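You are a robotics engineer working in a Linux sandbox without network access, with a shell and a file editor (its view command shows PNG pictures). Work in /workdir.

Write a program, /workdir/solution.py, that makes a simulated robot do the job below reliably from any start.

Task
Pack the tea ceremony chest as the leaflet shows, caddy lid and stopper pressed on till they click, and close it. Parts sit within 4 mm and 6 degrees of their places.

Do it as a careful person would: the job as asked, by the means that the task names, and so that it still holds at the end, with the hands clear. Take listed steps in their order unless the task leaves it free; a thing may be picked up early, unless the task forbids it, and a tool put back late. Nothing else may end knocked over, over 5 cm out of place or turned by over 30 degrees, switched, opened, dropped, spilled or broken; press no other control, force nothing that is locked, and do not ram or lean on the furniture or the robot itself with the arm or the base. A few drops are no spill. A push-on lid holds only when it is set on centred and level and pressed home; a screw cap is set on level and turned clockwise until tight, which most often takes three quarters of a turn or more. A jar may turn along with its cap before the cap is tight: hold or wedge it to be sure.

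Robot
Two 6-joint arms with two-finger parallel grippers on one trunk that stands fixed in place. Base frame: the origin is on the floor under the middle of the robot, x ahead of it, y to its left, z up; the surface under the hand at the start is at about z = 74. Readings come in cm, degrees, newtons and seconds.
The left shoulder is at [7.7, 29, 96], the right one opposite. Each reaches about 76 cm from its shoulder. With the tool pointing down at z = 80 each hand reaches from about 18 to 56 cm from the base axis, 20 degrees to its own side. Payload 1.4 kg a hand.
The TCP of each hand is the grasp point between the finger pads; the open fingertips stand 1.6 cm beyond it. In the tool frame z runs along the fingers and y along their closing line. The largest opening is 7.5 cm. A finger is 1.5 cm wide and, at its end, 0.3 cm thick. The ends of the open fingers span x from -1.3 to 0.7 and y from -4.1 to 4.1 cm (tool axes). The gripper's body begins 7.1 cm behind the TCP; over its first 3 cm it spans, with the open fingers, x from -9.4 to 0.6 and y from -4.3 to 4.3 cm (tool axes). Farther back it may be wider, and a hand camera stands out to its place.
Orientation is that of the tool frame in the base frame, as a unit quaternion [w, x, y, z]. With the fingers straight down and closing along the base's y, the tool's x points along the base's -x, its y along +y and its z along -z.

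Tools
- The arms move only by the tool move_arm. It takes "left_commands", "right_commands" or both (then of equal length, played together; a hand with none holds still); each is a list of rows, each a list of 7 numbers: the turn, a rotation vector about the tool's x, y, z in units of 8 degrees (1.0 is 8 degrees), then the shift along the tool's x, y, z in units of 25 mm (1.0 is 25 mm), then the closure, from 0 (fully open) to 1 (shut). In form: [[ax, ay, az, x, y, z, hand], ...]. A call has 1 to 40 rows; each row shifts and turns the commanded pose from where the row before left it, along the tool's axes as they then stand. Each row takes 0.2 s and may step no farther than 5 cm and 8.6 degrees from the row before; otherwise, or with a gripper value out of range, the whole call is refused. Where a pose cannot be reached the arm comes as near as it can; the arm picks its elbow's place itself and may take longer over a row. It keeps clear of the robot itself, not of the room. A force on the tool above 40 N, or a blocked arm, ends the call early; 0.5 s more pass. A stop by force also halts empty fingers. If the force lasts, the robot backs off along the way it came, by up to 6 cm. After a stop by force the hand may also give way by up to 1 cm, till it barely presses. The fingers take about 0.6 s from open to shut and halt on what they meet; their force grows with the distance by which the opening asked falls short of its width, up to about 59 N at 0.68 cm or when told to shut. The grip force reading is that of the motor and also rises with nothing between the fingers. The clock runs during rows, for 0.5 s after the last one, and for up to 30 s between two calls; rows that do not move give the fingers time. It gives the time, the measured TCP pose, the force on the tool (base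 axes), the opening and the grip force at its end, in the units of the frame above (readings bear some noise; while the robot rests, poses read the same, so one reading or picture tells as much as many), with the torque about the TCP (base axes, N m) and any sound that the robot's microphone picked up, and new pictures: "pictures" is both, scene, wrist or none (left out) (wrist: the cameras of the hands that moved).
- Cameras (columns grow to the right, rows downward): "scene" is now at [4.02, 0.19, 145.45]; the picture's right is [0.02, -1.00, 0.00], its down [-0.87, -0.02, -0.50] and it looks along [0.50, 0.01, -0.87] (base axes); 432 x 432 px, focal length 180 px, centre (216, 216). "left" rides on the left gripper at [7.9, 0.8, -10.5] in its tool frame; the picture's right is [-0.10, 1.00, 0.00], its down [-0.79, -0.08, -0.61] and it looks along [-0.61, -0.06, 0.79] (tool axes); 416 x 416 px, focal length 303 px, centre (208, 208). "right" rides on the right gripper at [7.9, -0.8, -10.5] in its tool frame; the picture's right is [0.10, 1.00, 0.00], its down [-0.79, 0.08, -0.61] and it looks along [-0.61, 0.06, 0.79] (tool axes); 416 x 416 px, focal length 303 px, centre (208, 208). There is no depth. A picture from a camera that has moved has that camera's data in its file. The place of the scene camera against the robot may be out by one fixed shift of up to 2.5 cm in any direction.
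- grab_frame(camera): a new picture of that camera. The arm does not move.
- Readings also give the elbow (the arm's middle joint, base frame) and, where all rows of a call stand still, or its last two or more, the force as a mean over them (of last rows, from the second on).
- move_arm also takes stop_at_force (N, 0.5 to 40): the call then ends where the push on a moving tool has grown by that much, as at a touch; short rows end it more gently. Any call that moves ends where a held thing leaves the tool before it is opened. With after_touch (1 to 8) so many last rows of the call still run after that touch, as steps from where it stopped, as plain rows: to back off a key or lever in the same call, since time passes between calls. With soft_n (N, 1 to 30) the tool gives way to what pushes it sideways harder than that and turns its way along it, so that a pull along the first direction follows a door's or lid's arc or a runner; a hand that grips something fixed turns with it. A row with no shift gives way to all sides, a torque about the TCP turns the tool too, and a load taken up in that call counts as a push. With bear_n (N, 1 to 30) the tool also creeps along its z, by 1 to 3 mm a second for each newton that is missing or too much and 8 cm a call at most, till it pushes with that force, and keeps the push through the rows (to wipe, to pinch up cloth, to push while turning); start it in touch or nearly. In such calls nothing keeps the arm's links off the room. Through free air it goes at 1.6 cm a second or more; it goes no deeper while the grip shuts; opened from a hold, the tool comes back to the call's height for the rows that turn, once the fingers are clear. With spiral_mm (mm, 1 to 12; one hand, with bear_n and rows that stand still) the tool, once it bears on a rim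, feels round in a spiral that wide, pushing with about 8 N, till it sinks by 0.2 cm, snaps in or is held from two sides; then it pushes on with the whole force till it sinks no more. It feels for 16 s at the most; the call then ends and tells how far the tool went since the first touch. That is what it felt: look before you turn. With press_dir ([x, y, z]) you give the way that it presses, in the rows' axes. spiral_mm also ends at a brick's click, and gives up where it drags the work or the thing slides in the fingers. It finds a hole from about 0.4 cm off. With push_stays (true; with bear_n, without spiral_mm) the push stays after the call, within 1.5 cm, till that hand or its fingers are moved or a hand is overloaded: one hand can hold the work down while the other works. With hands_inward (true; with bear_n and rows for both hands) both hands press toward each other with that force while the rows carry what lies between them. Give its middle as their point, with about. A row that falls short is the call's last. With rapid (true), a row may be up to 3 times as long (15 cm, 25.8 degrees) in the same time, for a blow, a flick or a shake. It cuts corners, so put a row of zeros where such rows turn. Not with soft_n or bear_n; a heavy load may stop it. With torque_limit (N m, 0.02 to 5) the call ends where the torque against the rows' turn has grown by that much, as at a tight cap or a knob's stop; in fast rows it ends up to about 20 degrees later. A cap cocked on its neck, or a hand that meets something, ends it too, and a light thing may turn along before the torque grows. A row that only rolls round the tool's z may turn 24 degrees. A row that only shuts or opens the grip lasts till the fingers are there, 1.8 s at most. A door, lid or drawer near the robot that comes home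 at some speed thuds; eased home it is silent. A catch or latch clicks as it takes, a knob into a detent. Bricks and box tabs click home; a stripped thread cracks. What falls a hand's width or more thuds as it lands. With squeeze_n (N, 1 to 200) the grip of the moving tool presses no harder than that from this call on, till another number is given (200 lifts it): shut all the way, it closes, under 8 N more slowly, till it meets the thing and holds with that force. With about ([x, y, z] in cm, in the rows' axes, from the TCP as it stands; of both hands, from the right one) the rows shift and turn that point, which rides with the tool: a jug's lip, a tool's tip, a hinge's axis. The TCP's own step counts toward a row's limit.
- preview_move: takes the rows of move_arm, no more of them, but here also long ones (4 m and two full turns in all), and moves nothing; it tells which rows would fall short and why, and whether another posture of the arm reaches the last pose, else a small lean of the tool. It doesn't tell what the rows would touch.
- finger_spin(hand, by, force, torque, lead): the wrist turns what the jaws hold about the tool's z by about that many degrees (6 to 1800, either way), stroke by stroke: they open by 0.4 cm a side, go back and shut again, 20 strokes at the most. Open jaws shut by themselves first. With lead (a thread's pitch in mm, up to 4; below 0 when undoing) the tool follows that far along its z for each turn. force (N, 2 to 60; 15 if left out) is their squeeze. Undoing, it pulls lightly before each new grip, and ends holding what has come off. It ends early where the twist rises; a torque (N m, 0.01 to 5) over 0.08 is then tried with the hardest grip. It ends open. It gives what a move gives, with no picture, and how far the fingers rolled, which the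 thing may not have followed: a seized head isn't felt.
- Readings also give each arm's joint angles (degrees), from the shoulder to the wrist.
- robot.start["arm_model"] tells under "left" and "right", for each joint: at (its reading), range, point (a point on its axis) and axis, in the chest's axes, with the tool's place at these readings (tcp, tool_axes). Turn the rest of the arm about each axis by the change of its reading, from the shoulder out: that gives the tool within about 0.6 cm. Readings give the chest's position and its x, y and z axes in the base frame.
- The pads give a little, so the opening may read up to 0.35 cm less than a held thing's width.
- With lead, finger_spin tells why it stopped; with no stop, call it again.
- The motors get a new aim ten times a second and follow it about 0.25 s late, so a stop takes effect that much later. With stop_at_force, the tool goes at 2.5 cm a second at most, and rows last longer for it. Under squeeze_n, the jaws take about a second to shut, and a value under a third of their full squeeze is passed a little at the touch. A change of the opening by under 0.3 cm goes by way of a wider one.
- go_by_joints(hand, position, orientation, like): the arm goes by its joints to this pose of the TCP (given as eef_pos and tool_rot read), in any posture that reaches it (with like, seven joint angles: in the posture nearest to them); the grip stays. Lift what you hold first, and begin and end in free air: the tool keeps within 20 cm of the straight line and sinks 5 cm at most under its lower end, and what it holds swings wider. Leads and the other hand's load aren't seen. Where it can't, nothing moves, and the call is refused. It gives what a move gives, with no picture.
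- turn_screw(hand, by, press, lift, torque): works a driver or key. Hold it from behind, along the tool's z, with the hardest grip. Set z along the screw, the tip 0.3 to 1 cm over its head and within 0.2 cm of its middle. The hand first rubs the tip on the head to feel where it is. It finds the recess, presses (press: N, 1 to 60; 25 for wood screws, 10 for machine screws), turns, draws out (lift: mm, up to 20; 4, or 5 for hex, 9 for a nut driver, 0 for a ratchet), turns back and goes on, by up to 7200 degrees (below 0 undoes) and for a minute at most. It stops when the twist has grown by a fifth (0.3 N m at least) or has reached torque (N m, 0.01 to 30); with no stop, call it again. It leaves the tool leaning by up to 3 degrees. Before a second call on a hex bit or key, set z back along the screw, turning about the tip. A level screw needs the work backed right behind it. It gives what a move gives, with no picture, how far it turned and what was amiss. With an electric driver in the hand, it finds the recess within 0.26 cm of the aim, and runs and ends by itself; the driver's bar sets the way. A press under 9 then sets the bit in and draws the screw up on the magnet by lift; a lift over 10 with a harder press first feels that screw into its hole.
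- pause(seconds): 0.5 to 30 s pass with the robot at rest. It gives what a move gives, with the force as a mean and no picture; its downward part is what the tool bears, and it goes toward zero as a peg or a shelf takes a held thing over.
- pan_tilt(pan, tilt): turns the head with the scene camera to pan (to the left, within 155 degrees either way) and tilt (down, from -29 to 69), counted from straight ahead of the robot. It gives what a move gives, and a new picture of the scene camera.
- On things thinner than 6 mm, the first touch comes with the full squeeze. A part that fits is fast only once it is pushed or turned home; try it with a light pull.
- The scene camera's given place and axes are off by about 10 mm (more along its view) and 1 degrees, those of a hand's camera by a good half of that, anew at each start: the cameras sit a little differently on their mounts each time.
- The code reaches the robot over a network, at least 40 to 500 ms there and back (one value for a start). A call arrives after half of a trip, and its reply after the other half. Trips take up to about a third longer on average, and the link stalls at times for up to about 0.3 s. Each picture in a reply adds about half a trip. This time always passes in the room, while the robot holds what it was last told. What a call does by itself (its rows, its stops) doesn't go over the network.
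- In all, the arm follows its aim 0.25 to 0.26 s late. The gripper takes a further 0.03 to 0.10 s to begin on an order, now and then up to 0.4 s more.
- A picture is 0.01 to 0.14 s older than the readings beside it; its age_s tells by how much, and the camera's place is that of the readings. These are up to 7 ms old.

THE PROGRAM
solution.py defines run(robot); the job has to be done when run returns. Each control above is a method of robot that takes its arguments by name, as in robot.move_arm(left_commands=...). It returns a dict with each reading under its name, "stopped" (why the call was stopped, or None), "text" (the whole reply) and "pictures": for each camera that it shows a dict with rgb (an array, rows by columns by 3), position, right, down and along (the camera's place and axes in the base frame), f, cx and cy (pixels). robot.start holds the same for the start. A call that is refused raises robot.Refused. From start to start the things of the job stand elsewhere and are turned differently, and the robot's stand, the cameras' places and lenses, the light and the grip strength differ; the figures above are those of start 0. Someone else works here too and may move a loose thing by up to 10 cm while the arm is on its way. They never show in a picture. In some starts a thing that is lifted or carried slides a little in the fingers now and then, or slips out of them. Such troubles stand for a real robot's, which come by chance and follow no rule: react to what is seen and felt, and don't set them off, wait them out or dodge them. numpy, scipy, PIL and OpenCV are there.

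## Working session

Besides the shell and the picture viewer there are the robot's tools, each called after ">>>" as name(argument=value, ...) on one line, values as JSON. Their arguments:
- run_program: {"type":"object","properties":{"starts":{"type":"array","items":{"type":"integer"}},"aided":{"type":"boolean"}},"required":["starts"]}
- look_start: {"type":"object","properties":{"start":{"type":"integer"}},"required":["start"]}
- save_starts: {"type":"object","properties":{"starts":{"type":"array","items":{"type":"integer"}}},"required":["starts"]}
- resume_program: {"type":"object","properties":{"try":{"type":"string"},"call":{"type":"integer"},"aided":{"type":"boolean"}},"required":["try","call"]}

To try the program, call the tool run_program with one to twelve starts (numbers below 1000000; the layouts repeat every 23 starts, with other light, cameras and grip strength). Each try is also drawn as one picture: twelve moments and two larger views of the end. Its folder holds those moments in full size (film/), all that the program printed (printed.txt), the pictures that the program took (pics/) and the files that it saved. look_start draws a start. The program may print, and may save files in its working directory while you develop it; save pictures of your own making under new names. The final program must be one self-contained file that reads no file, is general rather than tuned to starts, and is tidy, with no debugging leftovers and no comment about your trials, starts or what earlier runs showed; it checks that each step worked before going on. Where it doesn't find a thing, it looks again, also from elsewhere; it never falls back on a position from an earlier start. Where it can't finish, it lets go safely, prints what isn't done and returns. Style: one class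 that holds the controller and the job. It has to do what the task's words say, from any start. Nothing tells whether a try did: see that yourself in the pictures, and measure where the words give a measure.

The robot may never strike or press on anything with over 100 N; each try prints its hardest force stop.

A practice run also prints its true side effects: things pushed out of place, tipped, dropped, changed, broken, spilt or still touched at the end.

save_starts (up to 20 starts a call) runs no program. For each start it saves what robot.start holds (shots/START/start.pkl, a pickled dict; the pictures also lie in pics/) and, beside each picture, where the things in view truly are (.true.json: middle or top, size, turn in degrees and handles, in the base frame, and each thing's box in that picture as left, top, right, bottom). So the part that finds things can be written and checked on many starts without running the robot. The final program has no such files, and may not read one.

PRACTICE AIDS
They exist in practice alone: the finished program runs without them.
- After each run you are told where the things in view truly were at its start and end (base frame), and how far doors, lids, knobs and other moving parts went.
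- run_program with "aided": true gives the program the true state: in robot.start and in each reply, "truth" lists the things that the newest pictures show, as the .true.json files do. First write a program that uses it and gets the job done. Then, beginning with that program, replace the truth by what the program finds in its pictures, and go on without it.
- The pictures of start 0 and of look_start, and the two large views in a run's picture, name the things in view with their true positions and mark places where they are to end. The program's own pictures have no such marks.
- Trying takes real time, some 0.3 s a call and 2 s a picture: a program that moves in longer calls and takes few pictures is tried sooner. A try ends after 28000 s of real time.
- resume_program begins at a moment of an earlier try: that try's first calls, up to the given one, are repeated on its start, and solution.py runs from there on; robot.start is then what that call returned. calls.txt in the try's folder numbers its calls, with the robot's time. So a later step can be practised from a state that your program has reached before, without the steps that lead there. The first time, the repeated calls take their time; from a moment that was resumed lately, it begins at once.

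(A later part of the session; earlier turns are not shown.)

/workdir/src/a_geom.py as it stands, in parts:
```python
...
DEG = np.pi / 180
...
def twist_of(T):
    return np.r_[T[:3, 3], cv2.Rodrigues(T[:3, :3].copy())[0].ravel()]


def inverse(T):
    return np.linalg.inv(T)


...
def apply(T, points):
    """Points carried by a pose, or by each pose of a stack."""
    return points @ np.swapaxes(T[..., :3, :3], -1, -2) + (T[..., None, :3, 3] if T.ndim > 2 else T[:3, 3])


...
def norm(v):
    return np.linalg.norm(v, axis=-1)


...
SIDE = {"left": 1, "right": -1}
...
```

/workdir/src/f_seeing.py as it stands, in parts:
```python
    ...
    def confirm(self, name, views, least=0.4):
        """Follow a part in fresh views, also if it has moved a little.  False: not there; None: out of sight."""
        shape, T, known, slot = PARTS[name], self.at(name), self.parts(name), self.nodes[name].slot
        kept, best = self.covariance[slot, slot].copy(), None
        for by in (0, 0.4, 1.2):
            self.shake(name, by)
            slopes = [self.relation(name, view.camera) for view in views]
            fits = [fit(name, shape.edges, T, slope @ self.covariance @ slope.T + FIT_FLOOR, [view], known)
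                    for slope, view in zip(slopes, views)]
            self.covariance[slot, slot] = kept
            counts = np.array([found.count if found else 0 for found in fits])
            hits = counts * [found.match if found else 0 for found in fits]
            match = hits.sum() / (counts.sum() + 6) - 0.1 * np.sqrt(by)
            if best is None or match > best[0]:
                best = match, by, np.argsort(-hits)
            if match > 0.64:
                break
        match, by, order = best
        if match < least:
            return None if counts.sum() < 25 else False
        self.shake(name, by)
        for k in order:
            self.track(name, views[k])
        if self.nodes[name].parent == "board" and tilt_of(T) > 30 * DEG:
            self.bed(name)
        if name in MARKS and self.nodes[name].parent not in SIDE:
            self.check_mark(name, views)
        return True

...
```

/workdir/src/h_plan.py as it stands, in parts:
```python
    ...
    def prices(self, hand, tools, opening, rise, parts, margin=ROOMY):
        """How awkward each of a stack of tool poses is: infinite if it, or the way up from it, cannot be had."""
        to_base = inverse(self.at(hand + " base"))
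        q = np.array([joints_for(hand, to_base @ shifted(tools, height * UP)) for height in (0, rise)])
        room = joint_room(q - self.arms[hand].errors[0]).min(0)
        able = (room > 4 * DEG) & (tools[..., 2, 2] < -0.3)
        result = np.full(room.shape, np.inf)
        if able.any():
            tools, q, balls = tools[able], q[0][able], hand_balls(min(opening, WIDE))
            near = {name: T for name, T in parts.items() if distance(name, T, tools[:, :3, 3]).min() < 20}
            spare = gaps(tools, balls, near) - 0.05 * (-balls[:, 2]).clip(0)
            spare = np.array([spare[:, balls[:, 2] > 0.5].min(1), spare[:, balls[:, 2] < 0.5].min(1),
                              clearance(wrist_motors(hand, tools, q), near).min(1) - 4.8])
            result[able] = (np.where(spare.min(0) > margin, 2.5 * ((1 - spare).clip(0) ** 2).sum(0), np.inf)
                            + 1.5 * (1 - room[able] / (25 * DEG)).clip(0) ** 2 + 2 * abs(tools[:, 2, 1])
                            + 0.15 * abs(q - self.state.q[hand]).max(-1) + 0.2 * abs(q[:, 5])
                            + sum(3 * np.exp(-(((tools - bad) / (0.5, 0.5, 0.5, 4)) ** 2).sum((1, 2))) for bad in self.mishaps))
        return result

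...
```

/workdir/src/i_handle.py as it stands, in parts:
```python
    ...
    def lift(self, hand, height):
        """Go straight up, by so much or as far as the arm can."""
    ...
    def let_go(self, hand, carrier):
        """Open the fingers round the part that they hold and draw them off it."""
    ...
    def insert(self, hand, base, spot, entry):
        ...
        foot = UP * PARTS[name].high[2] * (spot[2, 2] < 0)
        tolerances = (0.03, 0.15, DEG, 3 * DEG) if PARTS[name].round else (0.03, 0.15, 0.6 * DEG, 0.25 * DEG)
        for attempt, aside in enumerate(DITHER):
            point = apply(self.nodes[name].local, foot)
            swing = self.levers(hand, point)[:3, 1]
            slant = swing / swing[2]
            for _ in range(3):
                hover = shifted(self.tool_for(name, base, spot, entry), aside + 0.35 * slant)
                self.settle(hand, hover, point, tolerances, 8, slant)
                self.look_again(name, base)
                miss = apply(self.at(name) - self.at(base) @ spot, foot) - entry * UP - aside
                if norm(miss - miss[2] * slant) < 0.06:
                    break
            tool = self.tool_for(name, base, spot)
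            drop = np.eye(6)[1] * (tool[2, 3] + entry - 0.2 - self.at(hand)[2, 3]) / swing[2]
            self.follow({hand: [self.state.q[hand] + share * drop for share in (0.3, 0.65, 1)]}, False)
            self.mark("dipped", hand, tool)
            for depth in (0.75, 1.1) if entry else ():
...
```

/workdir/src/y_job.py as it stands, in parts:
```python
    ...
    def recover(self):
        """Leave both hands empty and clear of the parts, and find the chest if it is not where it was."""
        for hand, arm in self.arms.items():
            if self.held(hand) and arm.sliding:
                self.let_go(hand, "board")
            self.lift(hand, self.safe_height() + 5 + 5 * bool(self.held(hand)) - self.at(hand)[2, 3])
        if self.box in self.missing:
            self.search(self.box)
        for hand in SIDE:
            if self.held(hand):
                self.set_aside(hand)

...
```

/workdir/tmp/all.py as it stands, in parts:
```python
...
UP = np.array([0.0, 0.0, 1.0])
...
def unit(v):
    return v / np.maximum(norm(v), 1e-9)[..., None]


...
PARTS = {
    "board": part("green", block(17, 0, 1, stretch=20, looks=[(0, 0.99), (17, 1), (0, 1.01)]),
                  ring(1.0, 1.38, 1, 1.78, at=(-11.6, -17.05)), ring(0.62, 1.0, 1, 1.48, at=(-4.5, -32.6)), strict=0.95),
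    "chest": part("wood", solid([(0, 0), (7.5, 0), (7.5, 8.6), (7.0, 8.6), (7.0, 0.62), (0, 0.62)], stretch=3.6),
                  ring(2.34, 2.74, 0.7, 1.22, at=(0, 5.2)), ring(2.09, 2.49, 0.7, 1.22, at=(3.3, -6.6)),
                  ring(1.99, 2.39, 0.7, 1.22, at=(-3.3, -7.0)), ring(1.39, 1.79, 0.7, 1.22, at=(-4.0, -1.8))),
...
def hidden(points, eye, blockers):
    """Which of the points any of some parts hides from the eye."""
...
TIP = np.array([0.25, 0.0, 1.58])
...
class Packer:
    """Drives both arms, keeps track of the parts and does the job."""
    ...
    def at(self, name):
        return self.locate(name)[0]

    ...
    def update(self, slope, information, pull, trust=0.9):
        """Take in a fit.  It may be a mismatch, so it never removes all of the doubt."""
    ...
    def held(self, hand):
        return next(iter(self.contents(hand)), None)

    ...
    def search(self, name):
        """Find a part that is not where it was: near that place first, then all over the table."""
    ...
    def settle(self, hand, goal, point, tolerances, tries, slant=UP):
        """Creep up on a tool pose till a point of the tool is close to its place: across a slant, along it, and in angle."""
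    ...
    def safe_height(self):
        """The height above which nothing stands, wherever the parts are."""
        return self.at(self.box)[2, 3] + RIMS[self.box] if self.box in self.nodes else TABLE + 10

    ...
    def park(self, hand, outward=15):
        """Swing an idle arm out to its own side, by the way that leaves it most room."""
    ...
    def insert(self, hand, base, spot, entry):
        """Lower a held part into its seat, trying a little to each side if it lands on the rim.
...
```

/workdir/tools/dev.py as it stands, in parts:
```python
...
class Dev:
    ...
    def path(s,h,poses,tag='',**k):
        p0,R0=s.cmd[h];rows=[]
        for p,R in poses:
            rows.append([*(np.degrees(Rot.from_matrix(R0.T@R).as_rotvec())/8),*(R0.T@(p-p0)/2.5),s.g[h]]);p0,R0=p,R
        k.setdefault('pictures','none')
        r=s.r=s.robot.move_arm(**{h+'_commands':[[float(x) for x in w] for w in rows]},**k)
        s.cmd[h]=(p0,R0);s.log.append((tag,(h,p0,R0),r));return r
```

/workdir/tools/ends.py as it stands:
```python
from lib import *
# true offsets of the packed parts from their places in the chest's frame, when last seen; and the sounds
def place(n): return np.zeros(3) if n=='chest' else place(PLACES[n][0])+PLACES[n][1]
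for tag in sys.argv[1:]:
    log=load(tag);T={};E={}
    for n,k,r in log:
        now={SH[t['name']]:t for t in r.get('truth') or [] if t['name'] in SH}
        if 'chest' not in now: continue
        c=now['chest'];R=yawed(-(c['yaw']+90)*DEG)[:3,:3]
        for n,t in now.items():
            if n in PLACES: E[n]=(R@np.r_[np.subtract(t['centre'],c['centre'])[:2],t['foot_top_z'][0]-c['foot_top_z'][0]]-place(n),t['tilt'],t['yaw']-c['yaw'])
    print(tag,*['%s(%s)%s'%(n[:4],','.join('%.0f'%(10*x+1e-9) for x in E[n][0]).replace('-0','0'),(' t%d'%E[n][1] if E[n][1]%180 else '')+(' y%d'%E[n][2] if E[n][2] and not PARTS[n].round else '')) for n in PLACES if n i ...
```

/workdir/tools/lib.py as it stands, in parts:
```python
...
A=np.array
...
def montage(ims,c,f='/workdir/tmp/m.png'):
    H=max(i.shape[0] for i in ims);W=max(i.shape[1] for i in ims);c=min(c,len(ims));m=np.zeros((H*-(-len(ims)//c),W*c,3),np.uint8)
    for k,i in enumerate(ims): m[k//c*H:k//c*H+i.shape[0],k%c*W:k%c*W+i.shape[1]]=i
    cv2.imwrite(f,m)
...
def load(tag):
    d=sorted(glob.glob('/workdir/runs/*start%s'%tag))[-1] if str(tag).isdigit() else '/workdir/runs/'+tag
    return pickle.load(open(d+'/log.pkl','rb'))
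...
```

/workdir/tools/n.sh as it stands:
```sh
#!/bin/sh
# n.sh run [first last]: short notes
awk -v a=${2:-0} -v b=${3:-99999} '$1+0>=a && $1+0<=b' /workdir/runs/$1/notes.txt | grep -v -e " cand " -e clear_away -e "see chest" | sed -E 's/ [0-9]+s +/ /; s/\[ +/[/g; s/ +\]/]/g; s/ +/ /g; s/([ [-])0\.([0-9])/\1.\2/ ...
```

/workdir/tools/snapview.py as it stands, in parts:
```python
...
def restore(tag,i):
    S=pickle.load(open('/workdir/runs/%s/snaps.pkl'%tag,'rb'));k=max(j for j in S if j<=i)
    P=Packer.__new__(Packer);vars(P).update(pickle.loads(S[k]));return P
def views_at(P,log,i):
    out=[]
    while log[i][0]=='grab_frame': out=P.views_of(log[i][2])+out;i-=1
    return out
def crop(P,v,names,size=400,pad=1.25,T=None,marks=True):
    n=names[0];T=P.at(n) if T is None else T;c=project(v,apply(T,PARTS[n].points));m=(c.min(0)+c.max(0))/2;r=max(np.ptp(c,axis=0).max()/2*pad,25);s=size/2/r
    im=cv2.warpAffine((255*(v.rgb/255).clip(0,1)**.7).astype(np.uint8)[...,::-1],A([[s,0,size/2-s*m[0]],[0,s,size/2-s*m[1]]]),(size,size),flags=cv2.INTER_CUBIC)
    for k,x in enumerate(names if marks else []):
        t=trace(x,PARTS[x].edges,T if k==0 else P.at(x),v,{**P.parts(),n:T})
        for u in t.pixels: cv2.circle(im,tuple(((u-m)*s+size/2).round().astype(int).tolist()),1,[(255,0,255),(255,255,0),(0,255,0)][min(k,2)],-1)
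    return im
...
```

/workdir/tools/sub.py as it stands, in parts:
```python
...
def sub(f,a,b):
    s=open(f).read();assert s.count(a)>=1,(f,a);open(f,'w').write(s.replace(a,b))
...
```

```bash
cd /workdir/tools; python ends.py $(cd ../runs; ls -d 031_*) | sed -E 's/[a-z]+\(-?[0-2],-?[0-2],-?[01]\) ?//g' | cut -c1-150; ./n.sh 031_start62 318 350 | cut -c1-420; echo; grep -B6 -A6 "was stopped" ../runs/031_start46/notes.txt | cut -c1-400
```

```text
031_start38 whis(1,3,0) y180 ['snap', 'snap']
031_start44 ['snap', 'snap']
031_start46 y-1 y-1 y-1 y-1 ['snap', 'snap']
031_start47 whis(-3,-1,0) ['snap', 'snap']
031_start49 cadd(0,-3,0) cap(0,-3,0) y180 ['snap', 'pop', 'snap', 'snap']
031_start50 ['snap', 'snap']
031_start51 y-1 y-1 y-1 ['thud', 'snap', 'snap']
031_start52 whis(1,3,0) ['snap', 'snap']
031_start53 y-1 ['snap', 'snap']
031_start57 whis(3,1,0) line(3,2,0) ['snap', 'snap']
031_start59 y180 ['snap', 'snap']
031_start62 bowl(-1,1,-7) t9 pad(9,8,-1) t11 whis(-49,-182,-10) cadd(66,-218,-31) line(181,-423,-20) cap(274,-433,-69) t14 tier(177,246,-80) fan(1,232
321 see bowl True - r77/179 bel [-.04 0. -.03] t0.5 TRUE [-.1 -.1 -.02] t0
321 see pad True l90/21 r88/78 bel [.03 -.19 7.82] t0.8 TRUE [0. -.2 7.8] t1
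324 see bowl True - r85/66 bel [-.04 -0. -.03] t0.6 TRUE [-.1 -.1 -.02] t0
324 see pad True - r38/16 - r52/15 - r96/46 bel [-.19 -.15 1.85] t28.2 TRUE [.1 -.2 .7] t1
332 settle 8 [.05 .1 1.82]
334 see bowl None - - - - bel [-.04 -0. -.03] t0.6 TRUE [-.3 .2 -.62] t7
334 see pad None - - - - bel [.12 .19 2.17] t1.8 TRUE [1.1 -.1 .8] t31
335 ODD {'right hand out of reach, approached as far as the arm can': 'row 2 (row 2: the arm would meet the other arm; short by .3 cm and .0 degrees)'}
335 ERR settle an arm was stopped on its way
336 ODD {'left hand out of reach, approached as far as the arm can': 'row 1 (row 1: the arm would meet the other arm; short by 1.0 cm and 1.0 degrees)'}
336 ERR recover an arm was stopped on its way
337 ODD {'left hand out of reach, approached as far as the arm can': 'row 1 (row 1: the arm would meet the other arm; short by 1.0 cm and 1.0 degrees)'}
337 ERR recover an arm was stopped on its way
338 ODD {'left hand out of reach, approached as far as the arm can': 'row 1 (row 1: the arm would meet the other arm; short by 1.0 cm and 1.0 degrees)'}
338 ERR recover an arm was stopped on its way
339 ODD {'left hand out of reach, approached as far as the arm can': 'row 1 (row 1: the arm would meet the other arm; short by 1.0 cm and 1.0 degrees)'}
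339 ERR recover an arm was stopped on its way
340 ODD {'left hand out of reach, approached as far as the arm can': 'row 1 (row 1: the arm would meet the other arm; short by 1.0 cm and 1.0 degrees)'}
340 ERR recover an arm was stopped on its way
341 ODD {'left hand out of reach, approached as far as the arm can': 'row 1 (row 1: the arm would meet the other arm; short by 1.0 cm and 1.0 degrees)'}
341 ERR recover an arm was stopped on its way
342 ODD {'left hand out of reach, approached as far as the arm can': 'row 1 (row 1: the arm would meet the other arm; short by 1.0 cm and 1.0 degrees)'}
342 ERR recover an arm was stopped on its way
342 ERR persist the pad could not be brought to its place
343 ODD {'left hand out of reach, approached as far as the arm can': 'row 1 (row 1: the arm would meet the other arm; short by 1.0 cm and 1.0 degrees)'}
343 ERR recover an arm was stopped on its way
343 park left
348 ODD {'right hand out of reach, approached as far as the arm can': "row 1 (row 1: the arm can't take that pose from this posture; short by .0 cm and 4.0 degrees)"}

257 544s   @lowered tool [0.08 0.14 0.19] F [0.3, -0.7, 1.5] bel [-0.01  0.07  0.2 ] t1.6 TRUE [-0.1   0.1   0.28] t1
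258 545s   @home tool [0.23 0.1  0.13] F [-0.9, 0.3, 3.3] bel [0.14 0.03 0.13] t1.9 TRUE [0.   0.1  0.28] t1
259 547s   @press 3 tool [-0.74 -0.02  2.17] F [-0.4, 1.1, 3.6] bel [0.11 0.01 0.11] t1.8 TRUE [0.   0.1  0.18] t1
260 548s   @press 7 tool [-0.74 -0.02  2.18] F [0.6, 1.6, 6.5] bel [0.05 0.   0.06] t1.7 TRUE [0.   0.1  0.18] t1
261 550s   @press 10 tool [-0.72 -0.01  2.18] F [0.0, -1.1, 8.4] bel [-0.06 -0.05 -0.01] t1.3 TRUE [0.   0.1  0.18] t1
262 551s    ODD {'right hand out of reach, approached as far as the arm can': "row 2 (row 2: the arm would meet the robot's body; short by 0.6 cm and 1.0 degrees)"}
262 551s    ERR set_down an arm was stopped on its way
267 561s     see stopper True r86/34 
269 564s     see stopper True r77/34 
273 571s  pick stopper right h1.8 p15 last at [ 49.7  -22.46  75.01] t0 TRUE [49.2, -21.9, 76.1] 0
276 575s     see stopper True r90/52 
278 578s     see stopper True r86/60 
283 587s     settle 4 [-0.14 -0.05 -0.03]
```

```bash
cd /workdir/tools; cat full.py; rm -f ../tmp/m.png; python full.py 031_start62 321 324 334; ./n.sh 031_start62 300 321 | cut -c1-150
```

```text
from snapview import *
ims=[]
for a in sys.argv[1:]:
    tag,*I=a.split(':');log=load(tag)
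    for i in map(int,I):
        P=restore(tag,i)
        for v in views_at(P,log,i): ims.append(overlay(v,[trace(n,PARTS[n].edges,T,v,P.parts()) for n,T in P.parts().items()],1.25))
montage(ims,3)
301 == pad pack
301 pick pad right h1.1 p25 last at [60.56 -43.54 73.98] t0 TRUE [60.8, -43.5, 74.4] 0
304 see pad True r85/102 
306 see pad True r71/106 
311 settle 4 [.13 -.02 .09]
312 picked pad True w 4.02
314 see pad True r86/77 
314 park left 15
321 see bowl True - r77/179 bel [-.04 0. -.03] t0.5 TRUE [-.1 -.1 -.02] t0
321 see pad True l90/21 r88/78 bel [.03 -.19 7.82] t0.8 TRUE [0. -.2 7.8] t1Traceback (most recent call last):
  File "/workdir/tools/full.py", line 4, in <module>
    tag,*I=a.split(':');log=load(tag)
                            ~~~~^^^^^
  File "/workdir/tools/lib.py", line 26, in load
    d=sorted(glob.glob('/workdir/runs/*start%s'%tag))[-1] if str(tag).isdigit() else '/workdir/runs/'+tag
      ~~~~~~~~~~~~~~~~~~~~~~~~~~~~~~~~~~~~~~~~~~~~~~~^^^^
IndexError: list index out of range
```

View /workdir/tmp/m.png

```text
The path /workdir/tmp/m.png does not exist. Please provide a valid path.
```

```bash
cd /workdir/tools; sed -i 's/for v in views_at(P,log,i): ims/for v in views_at(P,log,i): v.rgb=v.rgb+(1-v.clear[...,None])*A([50,0,0]);ims/' full.py; python full.py 031_start62:321:324; sed -n 18,95p ../src/c_vision.py
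```

```text
def make_view(hand, picture, state):
    rgb = cv2.GaussianBlur(picture["rgb"].astype(np.float32), (0, 0), 0.6)
    return Record(hand=hand, camera=hand + " camera", state=state, rgb=rgb, focal=picture["f"], gains=np.ones(3),
                  pose=camera_pose(picture), centre=np.array([picture["cx"], picture["cy"]]) - 0.5,
                  frame=np.pad(np.ones(np.array(rgb.shape[:2]) - 6, np.float32), 3))


def mask_robot(view, arms):
    """Mark where in a view the robot does not hide the scene."""
    view.clear = view.frame.copy()
    for hand, (tool, balls) in arms.items():
        bodies = [finger_cuts(view.state.opening[hand], side)[k:k + 2] for side in (1, -1) for k in range(len(FINGER) - 1)]
        for body in [*bodies, RAIL]:
            fill_hull(view.clear, view, apply(tool, body), 0)
        if view.hand != hand:
            for ball in balls:
                fill_hull(view.clear, view, ball[:3] + ball[3] * directions(40), 0)
    view.clear = cv2.erode(view.clear, np.ones((5, 5), np.uint8))


def project(view, points):
    local = apply(inverse(view.pose), points)
    return local[..., :2] / np.maximum(local[..., 2:], 0.1) * view.focal + view.centre


def sample(image, pixels):
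    """Image values at an array of pixel positions."""
    flat = pixels.reshape(-1, 2).astype(np.float32)
    grid = np.resize(flat, (len(flat) // 1024 + 1, 1024, 2))
    values = cv2.remap(image, grid, None, cv2.INTER_LINEAR, borderMode=cv2.BORDER_REPLICATE)
    return values.reshape((-1,) + image.shape[2:])[:len(flat)].reshape(pixels.shape[:-1] + image.shape[2:])


def fill_hull(image, view, points, value):
    points = points.reshape(-1, 3)
    points = points[(points - view.pose[:3, 3]) @ view.pose[:3, 2] > 1]
    if len(points):
        corners = np.clip(project(view, points), -9000, 9000).round().astype(np.int32)
        cv2.fillConvexPoly(image, cv2.convexHull(corners), value)


def hidden(points, eye, blockers):
    """Which of the points any of some parts hides from the eye."""
    result, sight = np.zeros(len(points), bool), unit(points - eye)
    for name, T in blockers.items():
        middle = apply(T, PARTS[name].middle) - eye
        near = ~result & (middle @ middle - (sight @ middle) ** 2 < PARTS[name].radius ** 2)
        if near.any():
            result[near] = hides(name, T, points[near], eye)
    return result


def trace(name, edges, T, view, blockers):
    """The edges of a thing at pose T as a view should show them.

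    Gives pixels, outward normals, how far each moves along its normal for a twist of the thing,
    which lie on an outline, and the share of the outline that is in sight.
    """
    eye = view.pose[:3, 3]
    ray = edges[:, :3] - apply(inverse(T), eye)
    first, second = (edges[:, 6:9] * ray).sum(1) < 0, (edges[:, 9:12] * ray).sum(1) < 0
    sharp = (edges[:, 6:9] * edges[:, 9:12]).sum(1) < 0.6
    keep = (first != second) | (first & second & sharp)
    edges, outline = edges[keep], (first != second)[keep]
    points = apply(T, edges[:, :3])
    pixels = project(view, points)
    run = project(view, points + edges[:, 3:6] @ T[:3, :3].T) - pixels
    keep = edges[:, 12] < norm(run) / 3.5
    if name in PARTS:
        keep[keep] = ~hides(name, T, points[keep], eye)
    wanted = max(keep.sum(), 1)
    keep &= (sample(view.clear, pixels) > 0.99) & ((points - eye) @ view.pose[:3, 2] > 2)
    keep[keep] = ~hidden(points[keep], eye, {other: where for other, where in blockers.items() if other != name})
    edges, pixels = edges[keep], pixels[keep]
    normal = unit(run[keep])[:, ::-1] * [1, -1]
    to_camera = inverse(view.pose) @ T
    local = apply(to_camera, edges[:, :3])
```

View /workdir/tmp/m.png

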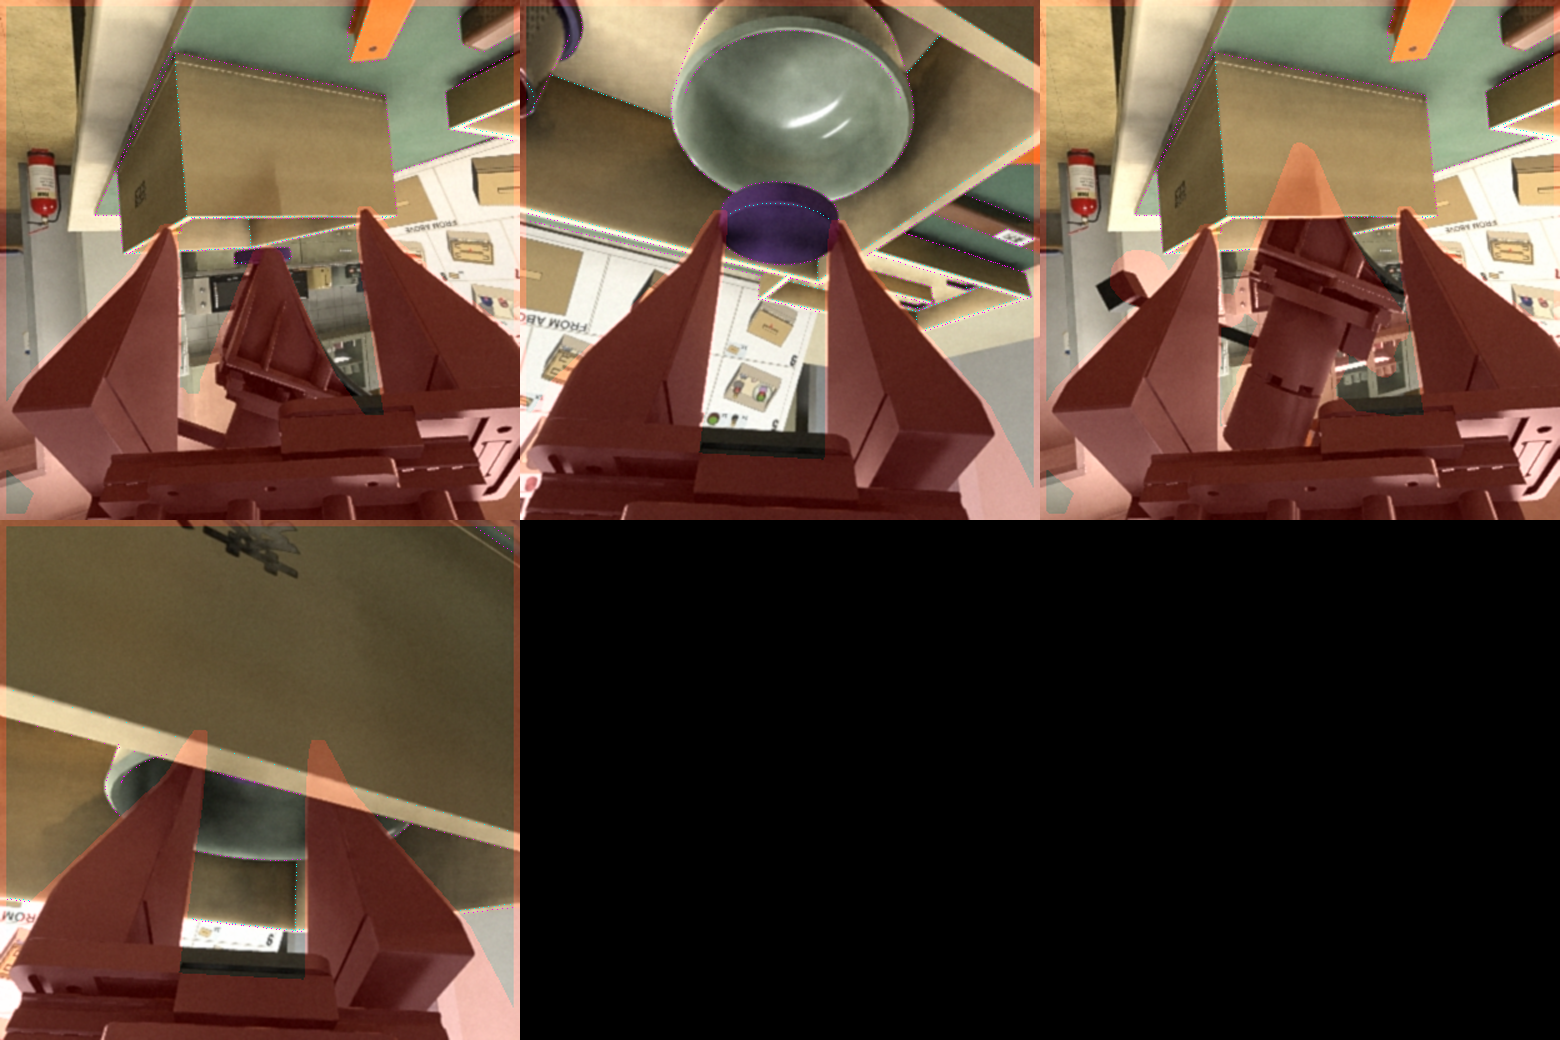

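```bash
cd /workdir/src; PYTHONPATH=../tools python - <<'E'
from sub import *
sub('f_seeing.py','''            if match > 0.64:
                break''','''            if match > 0.64 or counts.sum() < 25:
                break''')
sub('h_plan.py','''            result[able] = (np.where(spare.min(0) > margin, 2.5 * ((1 - spare).clip(0) ** 2).sum(0), np.inf)
''','''            blind = hidden((tools @ self.nodes[hand + " camera"].local)[:, :3, 3], apply(tools, TIP[None]).mean(0)[0], near)
            result[able] = (np.where(spare.min(0) > margin, 2.5 * ((1 - spare).clip(0) ** 2).sum(0), np.inf) + blind
''')
sub('i_handle.py','''                self.settle(hand, hover, point, tolerances, 8, slant)
''','''                if norm(twist_of(inverse(self.at(hand)) @ hover)[3:]) > 13 * DEG:
                    raise RuntimeError("the %s has turned in the fingers" % name)
                self.settle(hand, hover, point, tolerances, 8, slant)
''')
f='y_job.py'
sub(f,'''        for hand, arm in self.arms.items():
            if self.held(hand) and arm.sliding:
                self.let_go(hand, "board")
            self.lift(hand, self.safe_height() + 5 + 5 * bool(self.held(hand)) - self.at(hand)[2, 3])
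''','''        for hand in sorted(SIDE, key=lambda hand: (not self.held(hand), self.at(hand)[2, 3])):
            with suppress(*self.troubles):
                if self.held(hand) and self.arms[hand].sliding:
                    self.let_go(hand, "board")
                self.lift(hand, self.safe_height() + 5 + 5 * bool(self.held(hand)) - self.at(hand)[2, 3])
''')
sub(f,'''                    self.let_go(hand, "board")
                self.park(hand)
''','''                    self.let_go(hand, "board")
            with suppress(*self.troubles):
                self.park(hand)
''')
E
grep -n "def hides" -A22 a_geom.py; cd ../tools; for r in 031_start49 030_start30 030_start37; do n=$(grep "'pop'" ../runs/$r/notes.txt | cut -d' ' -f1); echo "-- $r"; ./n.sh $r $((n-22)) $((n+3)) | grep -v "see bowl" | cut -c1-150; done;  grep "SITS cap" ../runs/031_start49/notes.txt
```

```text
306:def hides(name, T, points, eye):
307-    """Which of the points a part hides from the eye."""
308-    start, result = apply(inverse(T), points), np.zeros(len(points), bool)
309-    ray = apply(inverse(T), eye) - start + 1e-9
310-    steps = 0.5 - 0.5 * np.cos(np.linspace(0.1, np.pi - 0.1, 30))
311-    for body in PARTS[name].solids:
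312-        a, b = (body.low - start) / ray, (body.high - start) / ray
313-        enter, leave = np.minimum(a, b).max(1).clip(0), np.maximum(a, b).min(1).clip(max=1)
314-        k = np.flatnonzero((leave > enter + 1e-4) & ~result)
315-        if len(k):
316-            t = enter[k, None] + (leave - enter)[k, None] * steps
317-            result[k] = solid_distance(body, start[k, None] + t[..., None] * ray[k, None]).min(1) < -0.03
318-    return result
319-
320-
321-def ring(inner, outer, low, high, **where):
322-    return solid([(inner, low), (outer, low), (outer, high - 0.01), (outer - 0.01, high), (inner + 0.01, high),
323-                  (inner, high - 0.01), (inner, low), (outer, low)], **where)
324-
325-
326-def block(half, low, high, **where):
327-    return solid([(0, low), (half, low), (half, high), (0, high)], **where)
328-
-- 031_start49
205 settle 3 [.08 -.01 -.07]
206 picked stopper True w 1.65
208 see stopper True r79/33 
208 park left 15
215 see jar True l75/43 r85/77 bel [.07 -.11 -.01] t0.1 TRUE [.1 -.1 -.02] t0
215 see stopper True l88/10 r88/32 bel [-.18 -.38 4.36] t2.5 TRUE [-.3 -.6 4.58] t2
218 see jar True l63/44 r75/75 bel [.06 -.11 -.01] t0.1 TRUE [.1 -.1 -.02] t0
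218 see stopper True l31/18 r89/32 l95/12 r87/34 bel [.32 .15 1.46] t0.7 TRUE [.1 -.1 1.68] t2
219 settle 1 [.02 -.03 .04]
221 see jar True l61/40 r74/65 bel [.06 -.12 -0.] t0.3 TRUE [.1 -.1 -.02] t0
221 see stopper True l51/18 r80/34 l80/9 r81/32 bel [.09 .05 1.03] t1.0 TRUE [-.1 -.2 1.28] t1
222 @dipped tool [-.06 -.07 .54] F [-2.7, -2.3, .6] bel [-.06 -.05 .54] t0.5 TRUE [-.2 -.3 .88] t0
223 @lowered tool [.12 .12 .09] F [.5, -.8, 1.3] bel [.12 .15 .09] t0.6 TRUE [0. -.1 .38] t0
224 @press 3 tool [-.24 -.21 2.68] F [3.1, 1.0, .3] bel [-.03 -.01 -.13] t0.4 TRUE [-.1 -.1 .18] t0
225 ODD {'heard': 'snap'}
225 @press 7 tool [-.24 -.21 2.68] F [.2, .6, 1.4] bel [-.04 -0. -.28] t0.4 TRUE [0. -.1 .08] t0
226 ODD {'heard': 'pop'}
-- 030_start30
271 see jar True - r79/81 bel [-.01 -.07 .04] t1.0 TRUE [.1 0. -.02] t0
271 see stopper True - r85/32 bel [.3 -.06 4.62] t8.6 TRUE [.1 -.3 4.68] t9
274 see jar True - r78/74 bel [-0. -.07 .02] t0.8 TRUE [.1 0. -.02] t0
274 see stopper True - r85/31 bel [.13 .24 1.58] t1.3 TRUE [-.1 0. 1.78] t1
279 settle 5 [.04 .06 .15]
281 see jar True - r82/66 bel [.01 -.07 .01] t0.8 TRUE [.1 0. -.02] t0
281 see stopper True - r78/31 bel [.14 .25 1.13] t1.2 TRUE [-.1 0. 1.38] t1
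283 settle 2 [.02 .01 .01]
285 see jar True - r85/63 bel [.01 -.07 0.] t0.8 TRUE [.1 0. -.02] t0
285 see stopper True - r84/31 bel [.15 .18 1.06] t1.6 TRUE [-.1 -.1 1.28] t1
286 @dipped tool [.02 .02 .56] F [-2.0, -1.2, .7] bel [-.01 .06 .55] t2.3 TRUE [-.3 -.2 .78] t1
287 @lowered tool [.14 .16 .14] F [6.0, 3.6, -.6] bel [.15 .24 .15] t0.7 TRUE [-.1 0. .28] t1
288 @home tool [.1 .13 -.04] F [.9, 1.7, 1.0] bel [.11 .21 -.04] t0.6 TRUE [0. 0. .18] t1
289 @press 3 tool [-.35 -.26 2.6] F [2.2, 1.1, 2.9] bel [.08 .19 -.17] t0.6 TRUE [-.1 0. .08] t1
290 @press 7 tool [-.35 -.26 2.6] F [2.2, .8, 5.5] bel [.03 .16 -.28] t0.6 TRUE [-.1 0. -.02] t1
291 ODD {'heard': 'snap'}
291 @press 10 tool [-.35 -.26 2.6] F [-1.1, -.6, 7.1] bel [.03 .15 -.36] t0.7 TRUE [0. 0. -.02] t2
292 ODD {'heard': 'pop'}
-- 030_start37
256 see jar True l72/64 r83/30 bel [-.01 .02 0.] t0.9 TRUE [-.08 -.06 -.02] t0
256 see stopper True - r79/46 bel [.08 -.18 4.56] t1.2 TRUE [-.1 -.1 4.68] t1
259 see jar True l70/64 - l73/63 - l73/62 - bel [-.01 .01 -0.] t0.9 TRUE [-.08 -.06 -.02] t0
259 see stopper True l43/13 r55/36 l81/12 r60/37 l81/12 r57/34 bel [.18 .06 1.66] t2.2 TRUE [-.1 .2 1.68] t1
263 settle 4 [.01 .01 -.04]
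265 see jar True l69/56 - l69/54 - l68/55 - bel [-0. .01 -0.] t0.8 TRUE [-.08 -.06 -.02] t0
265 see stopper True l49/13 r78/19 l92/12 r83/19 bel [.06 .08 .97] t2.8 TRUE [-.2 .2 .98] t2
268 settle 3 [-.05 -.01 -.05]
270 see jar True l71/56 - bel [0. .01 -.01] t0.8 TRUE [-.08 -.06 -.02] t0
270 see stopper True l75/11 r85/19 bel [.04 .01 .97] t1.9 TRUE [-.2 .1 1.08] t1
271 @dipped tool [-.05 -.04 .56] F [-.6, -2.0, 2.9] bel [-.1 -.1 .56] t1.5 TRUE [-.4 -.01 .68] t1
272 @lowered tool [.21 .03 .07] F [.1, -.3, 2.7] bel [.17 -.02 .07] t1.1 TRUE [-.1 -0. .18] t1
273 @press 3 tool [-.61 -.01 2.43] F [.3, -.4, 1.5] bel [.07 -.04 -.05] t1.0 TRUE [-.1 -0. .08] t1
274 ODD {'heard': 'snap'}
274 @press 7 tool [-.6 -.02 2.43] F [.0, -1.4, 3.5] bel [-0. -.06 -.16] t1.0 TRUE [-.1 -0. -.02] t0
275 ODD {'heard': 'pop'}
464 836s  SITS cap True bel [0.05 0.01 0.13] t0.1 TRUE [0. 0. 0.] t0
```

```bash
cd /workdir/runs; for r in 029_* 030_* 031_*; do grep -B1 " settle " $r/notes.txt | grep "bel" | sed -E "s/^([0-9]+) .*see ([a-z]+).* t([0-9.]+)( y[-0-9.]+)? TRUE.* t([0-9]+).*/\3 \5 \2 $r \1/"; done | awk '{t=$1>90?180-$1:$1; if(t>6) print}' | sort -n | tail -12; cd ../tools; time python t_plan.py 16 3
```

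```text
7.8 8 jar 030_start56 218
15.6 16 cap 031_start44 502
16.0 21 case 030_start43 715
16.5 0 holder 030_start35 210
22.6 16 holder 030_start35 220
28.2 1 pad 031_start62 324
142 298s   @lowered tool [0.11 0.12 0.3 ] F [-0.4, -0.7, 3.8] bel [0.11 0.14 0.33] t0.4 TRUE [0.09 0.1  0.38] t1
16 chest[39. -2.] sim654s cpu37s Llid:2.3/20 Rches:7.0/40 Rtube:4.4/25 Rbowl:4.7/25 Lhold:3.3/5 Rjar:4.8/10 Rstop:1.8/20 Rpad:1.1/25 Rwhis:5.8/15 Rcadd:2.3/20 Rline:4.8/25 Rcap:1.1/55 Ltier:2.1/15 Ltier:1.7/25 Lfan:1.1/0> Lfan:1.5/15 Lcase:1.5/25 Llid:2.3/25
3 chest[39. -0.] sim625s cpu36s Rlid:2.3/15 Lches:7.0/25 Rtube:4.4/25 Rbowl:4.7/25 Lhold:3.3/5 Rjar:4.8/30 Rstop:1.8/15 Rpad:1.1/15 Rwhis:5.8/15 Rcadd:2.3/25 Rline:4.8/5 Rcap:1.1/15 Ltier:1.7/15 Lfan:1.1/5 Lcase:1.5/15 Rlid:2.3/25
real	0m37.031s
user	1m10.021s
sys	0m1.747s
```

```bash
cd /workdir/tools; ./n.sh 030_start35 195 250 | cut -c1-150; echo; ./n.sh 031_start44 485 520 | grep -v "see bowl\|see caddy" | cut -c1-150; echo;  ./n.sh 030_start43 708 730 | grep -v "see tier" | cut -c1-150
```

```text
195 see holder True r83/96 
201 see holder True l67/17 r83/96 bel [-.16 -.05 9.79] t0.4 TRUE [-.14 -.05 9.78] t1
204 see holder True l57/30 r63/54 l66/28 r66/52 l57/31 r68/55 bel [-.19 -.04 1.28] t0.3 TRUE [-.14 -.05 1.28] t0
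208 settle 4 [.07 .02 .05]
210 see holder True l62/25 r35/44 l61/27 r64/49 l59/29 r70/48 bel [.31 -.22 1.37] t16.5 TRUE [.26 .07 .98] t0
218 settle 8 [-.01 -.05 -.02]
220 see holder True l44/25 - l65/24 - l72/26 - bel [-.02 .51 .9] t22.6 TRUE [.05 .36 .38] t16
225 settle 5 [.09 -.1 .1]
227 see holder True l74/26 r80/97 bel [.38 -.14 1.13] t5.5 TRUE [.37 -.13 .98] t6
228 @dipped tool [.06 -.05 .62] F [-3.1, -.8, 3.3] bel [.13 -.22 .61] t5.4 TRUE [.17 -.23 .48] t6
229 @lowered tool [-.06 .12 -.02] F [-.8, .0, 2.5] bel [-.06 .1 -.03] t0.5 TRUE [-.05 .16 -.02] t1
234 see holder True l75/41 r90/99 bel [-.05 -.02 -.01] t0.2 TRUE [-.01 -.01 -.02] t0
234 SITS holder True bel [-.05 -.02 -.01] t0.2 TRUE [-.01 -.01 -.02] t0
234 == jar pack
234 pick jar right h4.8 p20 last at [47.25 -56.16 73.99] t0 TRUE [47.6, -56.2, 76.5] 0
237 see jar True r87/124 
239 see jar True r83/130 
244 settle 4 [-.18 .07 -.19]
245 picked jar True w 1.86
247 see jar True r92/99 

485 see cap True l35/18 r72/99 l59/29 r72/99 l57/25 r72/99 bel [.03 .01 .95] t0.6 TRUE [-.29 -.41 1.2] t0
486 @dipped tool [-.06 -.05 .79] F [.1, .6, 2.6] bel [-.02 -.04 .8] t0.5 TRUE [-.29 -.41 1.1] t0
487 @lowered tool [-.03 .11 .15] F [-3.1, -3.1, 2.1] bel [-.02 .14 .15] t0.4 TRUE [-.3 -.21 .5] t0
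488 @home tool [-.06 .12 .17] F [-2.7, -2.3, 1.0] bel [-.05 .14 .17] t0.2 TRUE [-.3 -.21 .5] t0
489 @press 3 tool [-.25 -.32 1.73] F [.2, 1.1, 3.4] bel [-.11 .14 .11] t0.2 TRUE [-.29 -.31 .5] t0
490 @press 7 tool [-.24 -.31 1.73] F [-2.7, -3.4, 5.1] bel [-.24 -.05 -.17] t0.7 TRUE [-.39 -.41 .2] t5
491 @press 10 tool [-.23 -.3 1.74] F [-.7, .7, 7.3] bel [-.41 -.21 -.4] t1.2 TRUE [-.39 -.61 -.3] t12
492 @press 14 tool [-.21 -.28 1.74] F [3.3, 3.3, 11.4] bel [-.64 -.42 -.62] t2.1 TRUE [-.49 -.61 -.6] t16
497 see cap True l58/34 r57/121 l65/26 r69/126 l64/26 r70/127 bel [-.37 -.67 .23] t14.8 TRUE [-.39 -.71 -.7] t16
497 SITS cap False bel [-.37 -.67 .23] t14.8 TRUE [-.39 -.71 -.7] t16
497 pick cap right h1.1 p15 last at [39.24 3.01 81.23] t15 TRUE [39.8, 3.1, 82.0] 16
500 see cap True r72/126 bel [-.37 -.68 .15] t15.2 TRUE [-.39 -.71 -.7] t16
502 see cap True r74/123 bel [-.36 -.68 .12] t15.6 TRUE [-.39 -.71 -.7] t16
507 settle 4 [-.06 -0. -.1]
508 picked cap True w 4.56
510 see cap True r70/98 bel [-.43 -.75 4.48] t15.5 TRUE [-.59 -.81 3.6] t16
516 see cap True l62/25 r82/98 bel [.41 -.08 4.48] t0.1 TRUE [.21 -.3 4.6] t1
519 see cap True l46/28 r66/98 l65/25 r68/98 l76/26 r68/95 bel [.02 -.12 1.2] t0.8 TRUE [-.19 -.4 1.3] t1

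709 see case True l80/156 r85/87 bel [-.1 -.01 .35] t17.9 y1.3 TRUE [-.2 -.04 -.02] t21 y1
709 SITS case False bel [-.1 -.01 .35] t17.9 y1.3 TRUE [-.2 -.04 -.02] t21 y1
709 pick case left h1.5 p25 last at [43.1 -2.77 83.95] t18 TRUE [43.2, -2.9, 84.7] 21
712 see case True l83/160 bel [-.08 -0. .35] t19.2 y1.3 TRUE [-.2 -.04 -.02] t21 y1
712 park right 15
715 see case True l67/169 bel [-.15 -.04 .28] t16.0 y1.2 TRUE [-.2 -.04 -.02] t21 y1
718 settle 2 [0. -.05 -.01]
719 picked case True w 1.73
721 see case True l88/132 bel [-.22 .01 4.73] t16.7 y0.8 TRUE [-.3 .06 4.38] t15 y0
727 see case True r87/59 l88/132 bel [.1 -.1 4.63] t0.9 y1.0 TRUE [.1 .06 4.48] t1 y0
730 see case True r55/61 l88/131 bel [.04 .18 1.28] t0.8 y0.7 TRUE [-.01 .36 1.28] t1 y0
```

```bash
cd /workdir/tools; cat > bias.py <<'E'
"""belief error of the held part at the first dip, in mm: along the own camera's sight, across, up"""
from lib import *
import re,collections
from snapview import restore
R=collections.defaultdict(list)
for d in sorted(sum((glob.glob('/workdir/runs/%s_*'%r) for r in sys.argv[1:]),[])):
    part=None;done=set();S=pickle.load(open(d+'/snaps.pkl','rb'))
    for line in open(d+'/notes.txt'):
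        m=re.search(r' pick (\w+) (\w+)',line)
        if m: part,hand=m.groups();first=True
        m=re.search(r'@dipped.*bel \[(.*?)\].*TRUE \[(.*?)\]',line)
        if m and first:
            first=False;e=A(m[1].split(),float)-A(m[2].split(),float);i=int(line.split()[0]);P=Packer.__new__(Packer);vars(P).update(pickle.loads(S[max(j for j in S if j<=i)]))
            if abs(e[2])>.7: e[2]-=PARTS[part].high[2]
            s=unit(apply(P.at(part),PARTS[part].middle)-P.at(hand+' camera')[:3,3]);a=unit(np.cross(UP,s));R[part].append([*(10*A([s,a,np.cross(s,a)])@e),int(d.split('start')[1])])
for n,r in R.items():
    r=A(r);print(n,len(r),'mean',r[:,:3].mean(0),'sd',r[:,:3].std(0),'worst',r[np.argsort(-norm(r[:,:3]))[:2]].round(0).tolist())
E
python bias.py 029 030 031
```

```text
tube 36 mean [ 0.83 -0.29  0.05] sd [0.86 0.6  0.46] worst [[3.0, -2.0, -0.0, 49.0], [3.0, 1.0, 0.0, 37.0]]
bowl 35 mean [-0.06  0.02  0.65] sd [0.54 0.36 0.53] worst [[-1.0, -1.0, 2.0, 38.0], [0.0, -0.0, 2.0, 34.0]]
holder 35 mean [ 1.67  0.34 -1.2 ] sd [5.18 0.57 6.59] worst [[32.0, 1.0, -40.0, 55.0], [2.0, 1.0, -0.0, 38.0]]
jar 36 mean [-0.42  0.03  0.02] sd [0.68 0.5  0.61] worst [[-2.0, 0.0, -3.0, 56.0], [-2.0, -1.0, -0.0, 35.0]]
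stopper 36 mean [ 2.69  0.23 -0.34] sd [1.3  0.57 0.71] worst [[4.0, 1.0, 0.0, 53.0], [5.0, 0.0, -0.0, 17.0]]
pad 46 mean [ 0.57 -0.   -0.4 ] sd [0.86 0.54 0.48] worst [[3.0, -0.0, -1.0, 59.0], [2.0, -0.0, -1.0, 51.0]]
whisk 33 mean [-0.49 -0.06 -0.28] sd [0.88 0.57 0.88] worst [[2.0, -0.0, 3.0, 38.0], [-3.0, 1.0, -1.0, 46.0]]
caddy 47 mean [-1.06  0.26 -0.33] sd [1.57 0.49 0.91] worst [[-6.0, 1.0, 1.0, 38.0], [-5.0, 0.0, 0.0, 38.0]]
linen 32 mean [-0.19 -0.29 -0.1 ] sd [0.76 0.64 0.61] worst [[-1.0, -2.0, 0.0, 42.0], [-2.0, -0.0, 1.0, 46.0]]
cap 39 mean [1.31 0.08 1.04] sd [1.68 0.69 1.  ] worst [[5.0, 0.0, -0.0, 44.0], [4.0, -0.0, 3.0, 44.0]]
tier 32 mean [-0.75 -0.2   0.49] sd [0.62 0.83 0.93] worst [[-2.0, -3.0, 1.0, 56.0], [-1.0, -2.0, 2.0, 51.0]]
fan 31 mean [-0.2  -0.15 -0.23] sd [0.57 0.5  0.6 ] worst [[0.0, -1.0, 2.0, 35.0], [-1.0, 1.0, -1.0, 34.0]]
case 33 mean [-0.25 -0.02  0.98] sd [0.57 0.53 0.58] worst [[-2.0, 0.0, 2.0, 5.0], [-1.0, 0.0, 2.0, 17.0]]
lid 32 mean [-1.25  0.25  0.82] sd [0.7  0.59 0.92] worst [[-1.0, -1.0, 3.0, 29.0], [-2.0, -1.0, 2.0, 53.0]]
```

```bash
cd /workdir/tools; cat > /tmp/a.py <<'E'
import sys; sys.path.insert(0,'/workdir/tools')
from snapview import *
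ims=[]
for tag,i,n in [('031_start49',221,'stopper'),('030_start30',285,'stopper'),('031_start44',485,'cap'),('030_start38',499,'caddy')]:
    P=restore(tag,i)
    for v in views_at(P,load(tag),i): ims.append(crop(P,v,[n],390,1.5))
montage(ims[1::2]+ims[::2],4)
E
rm -f ../tmp/m.png; python /tmp/a.py
```

```text
(no output)
```

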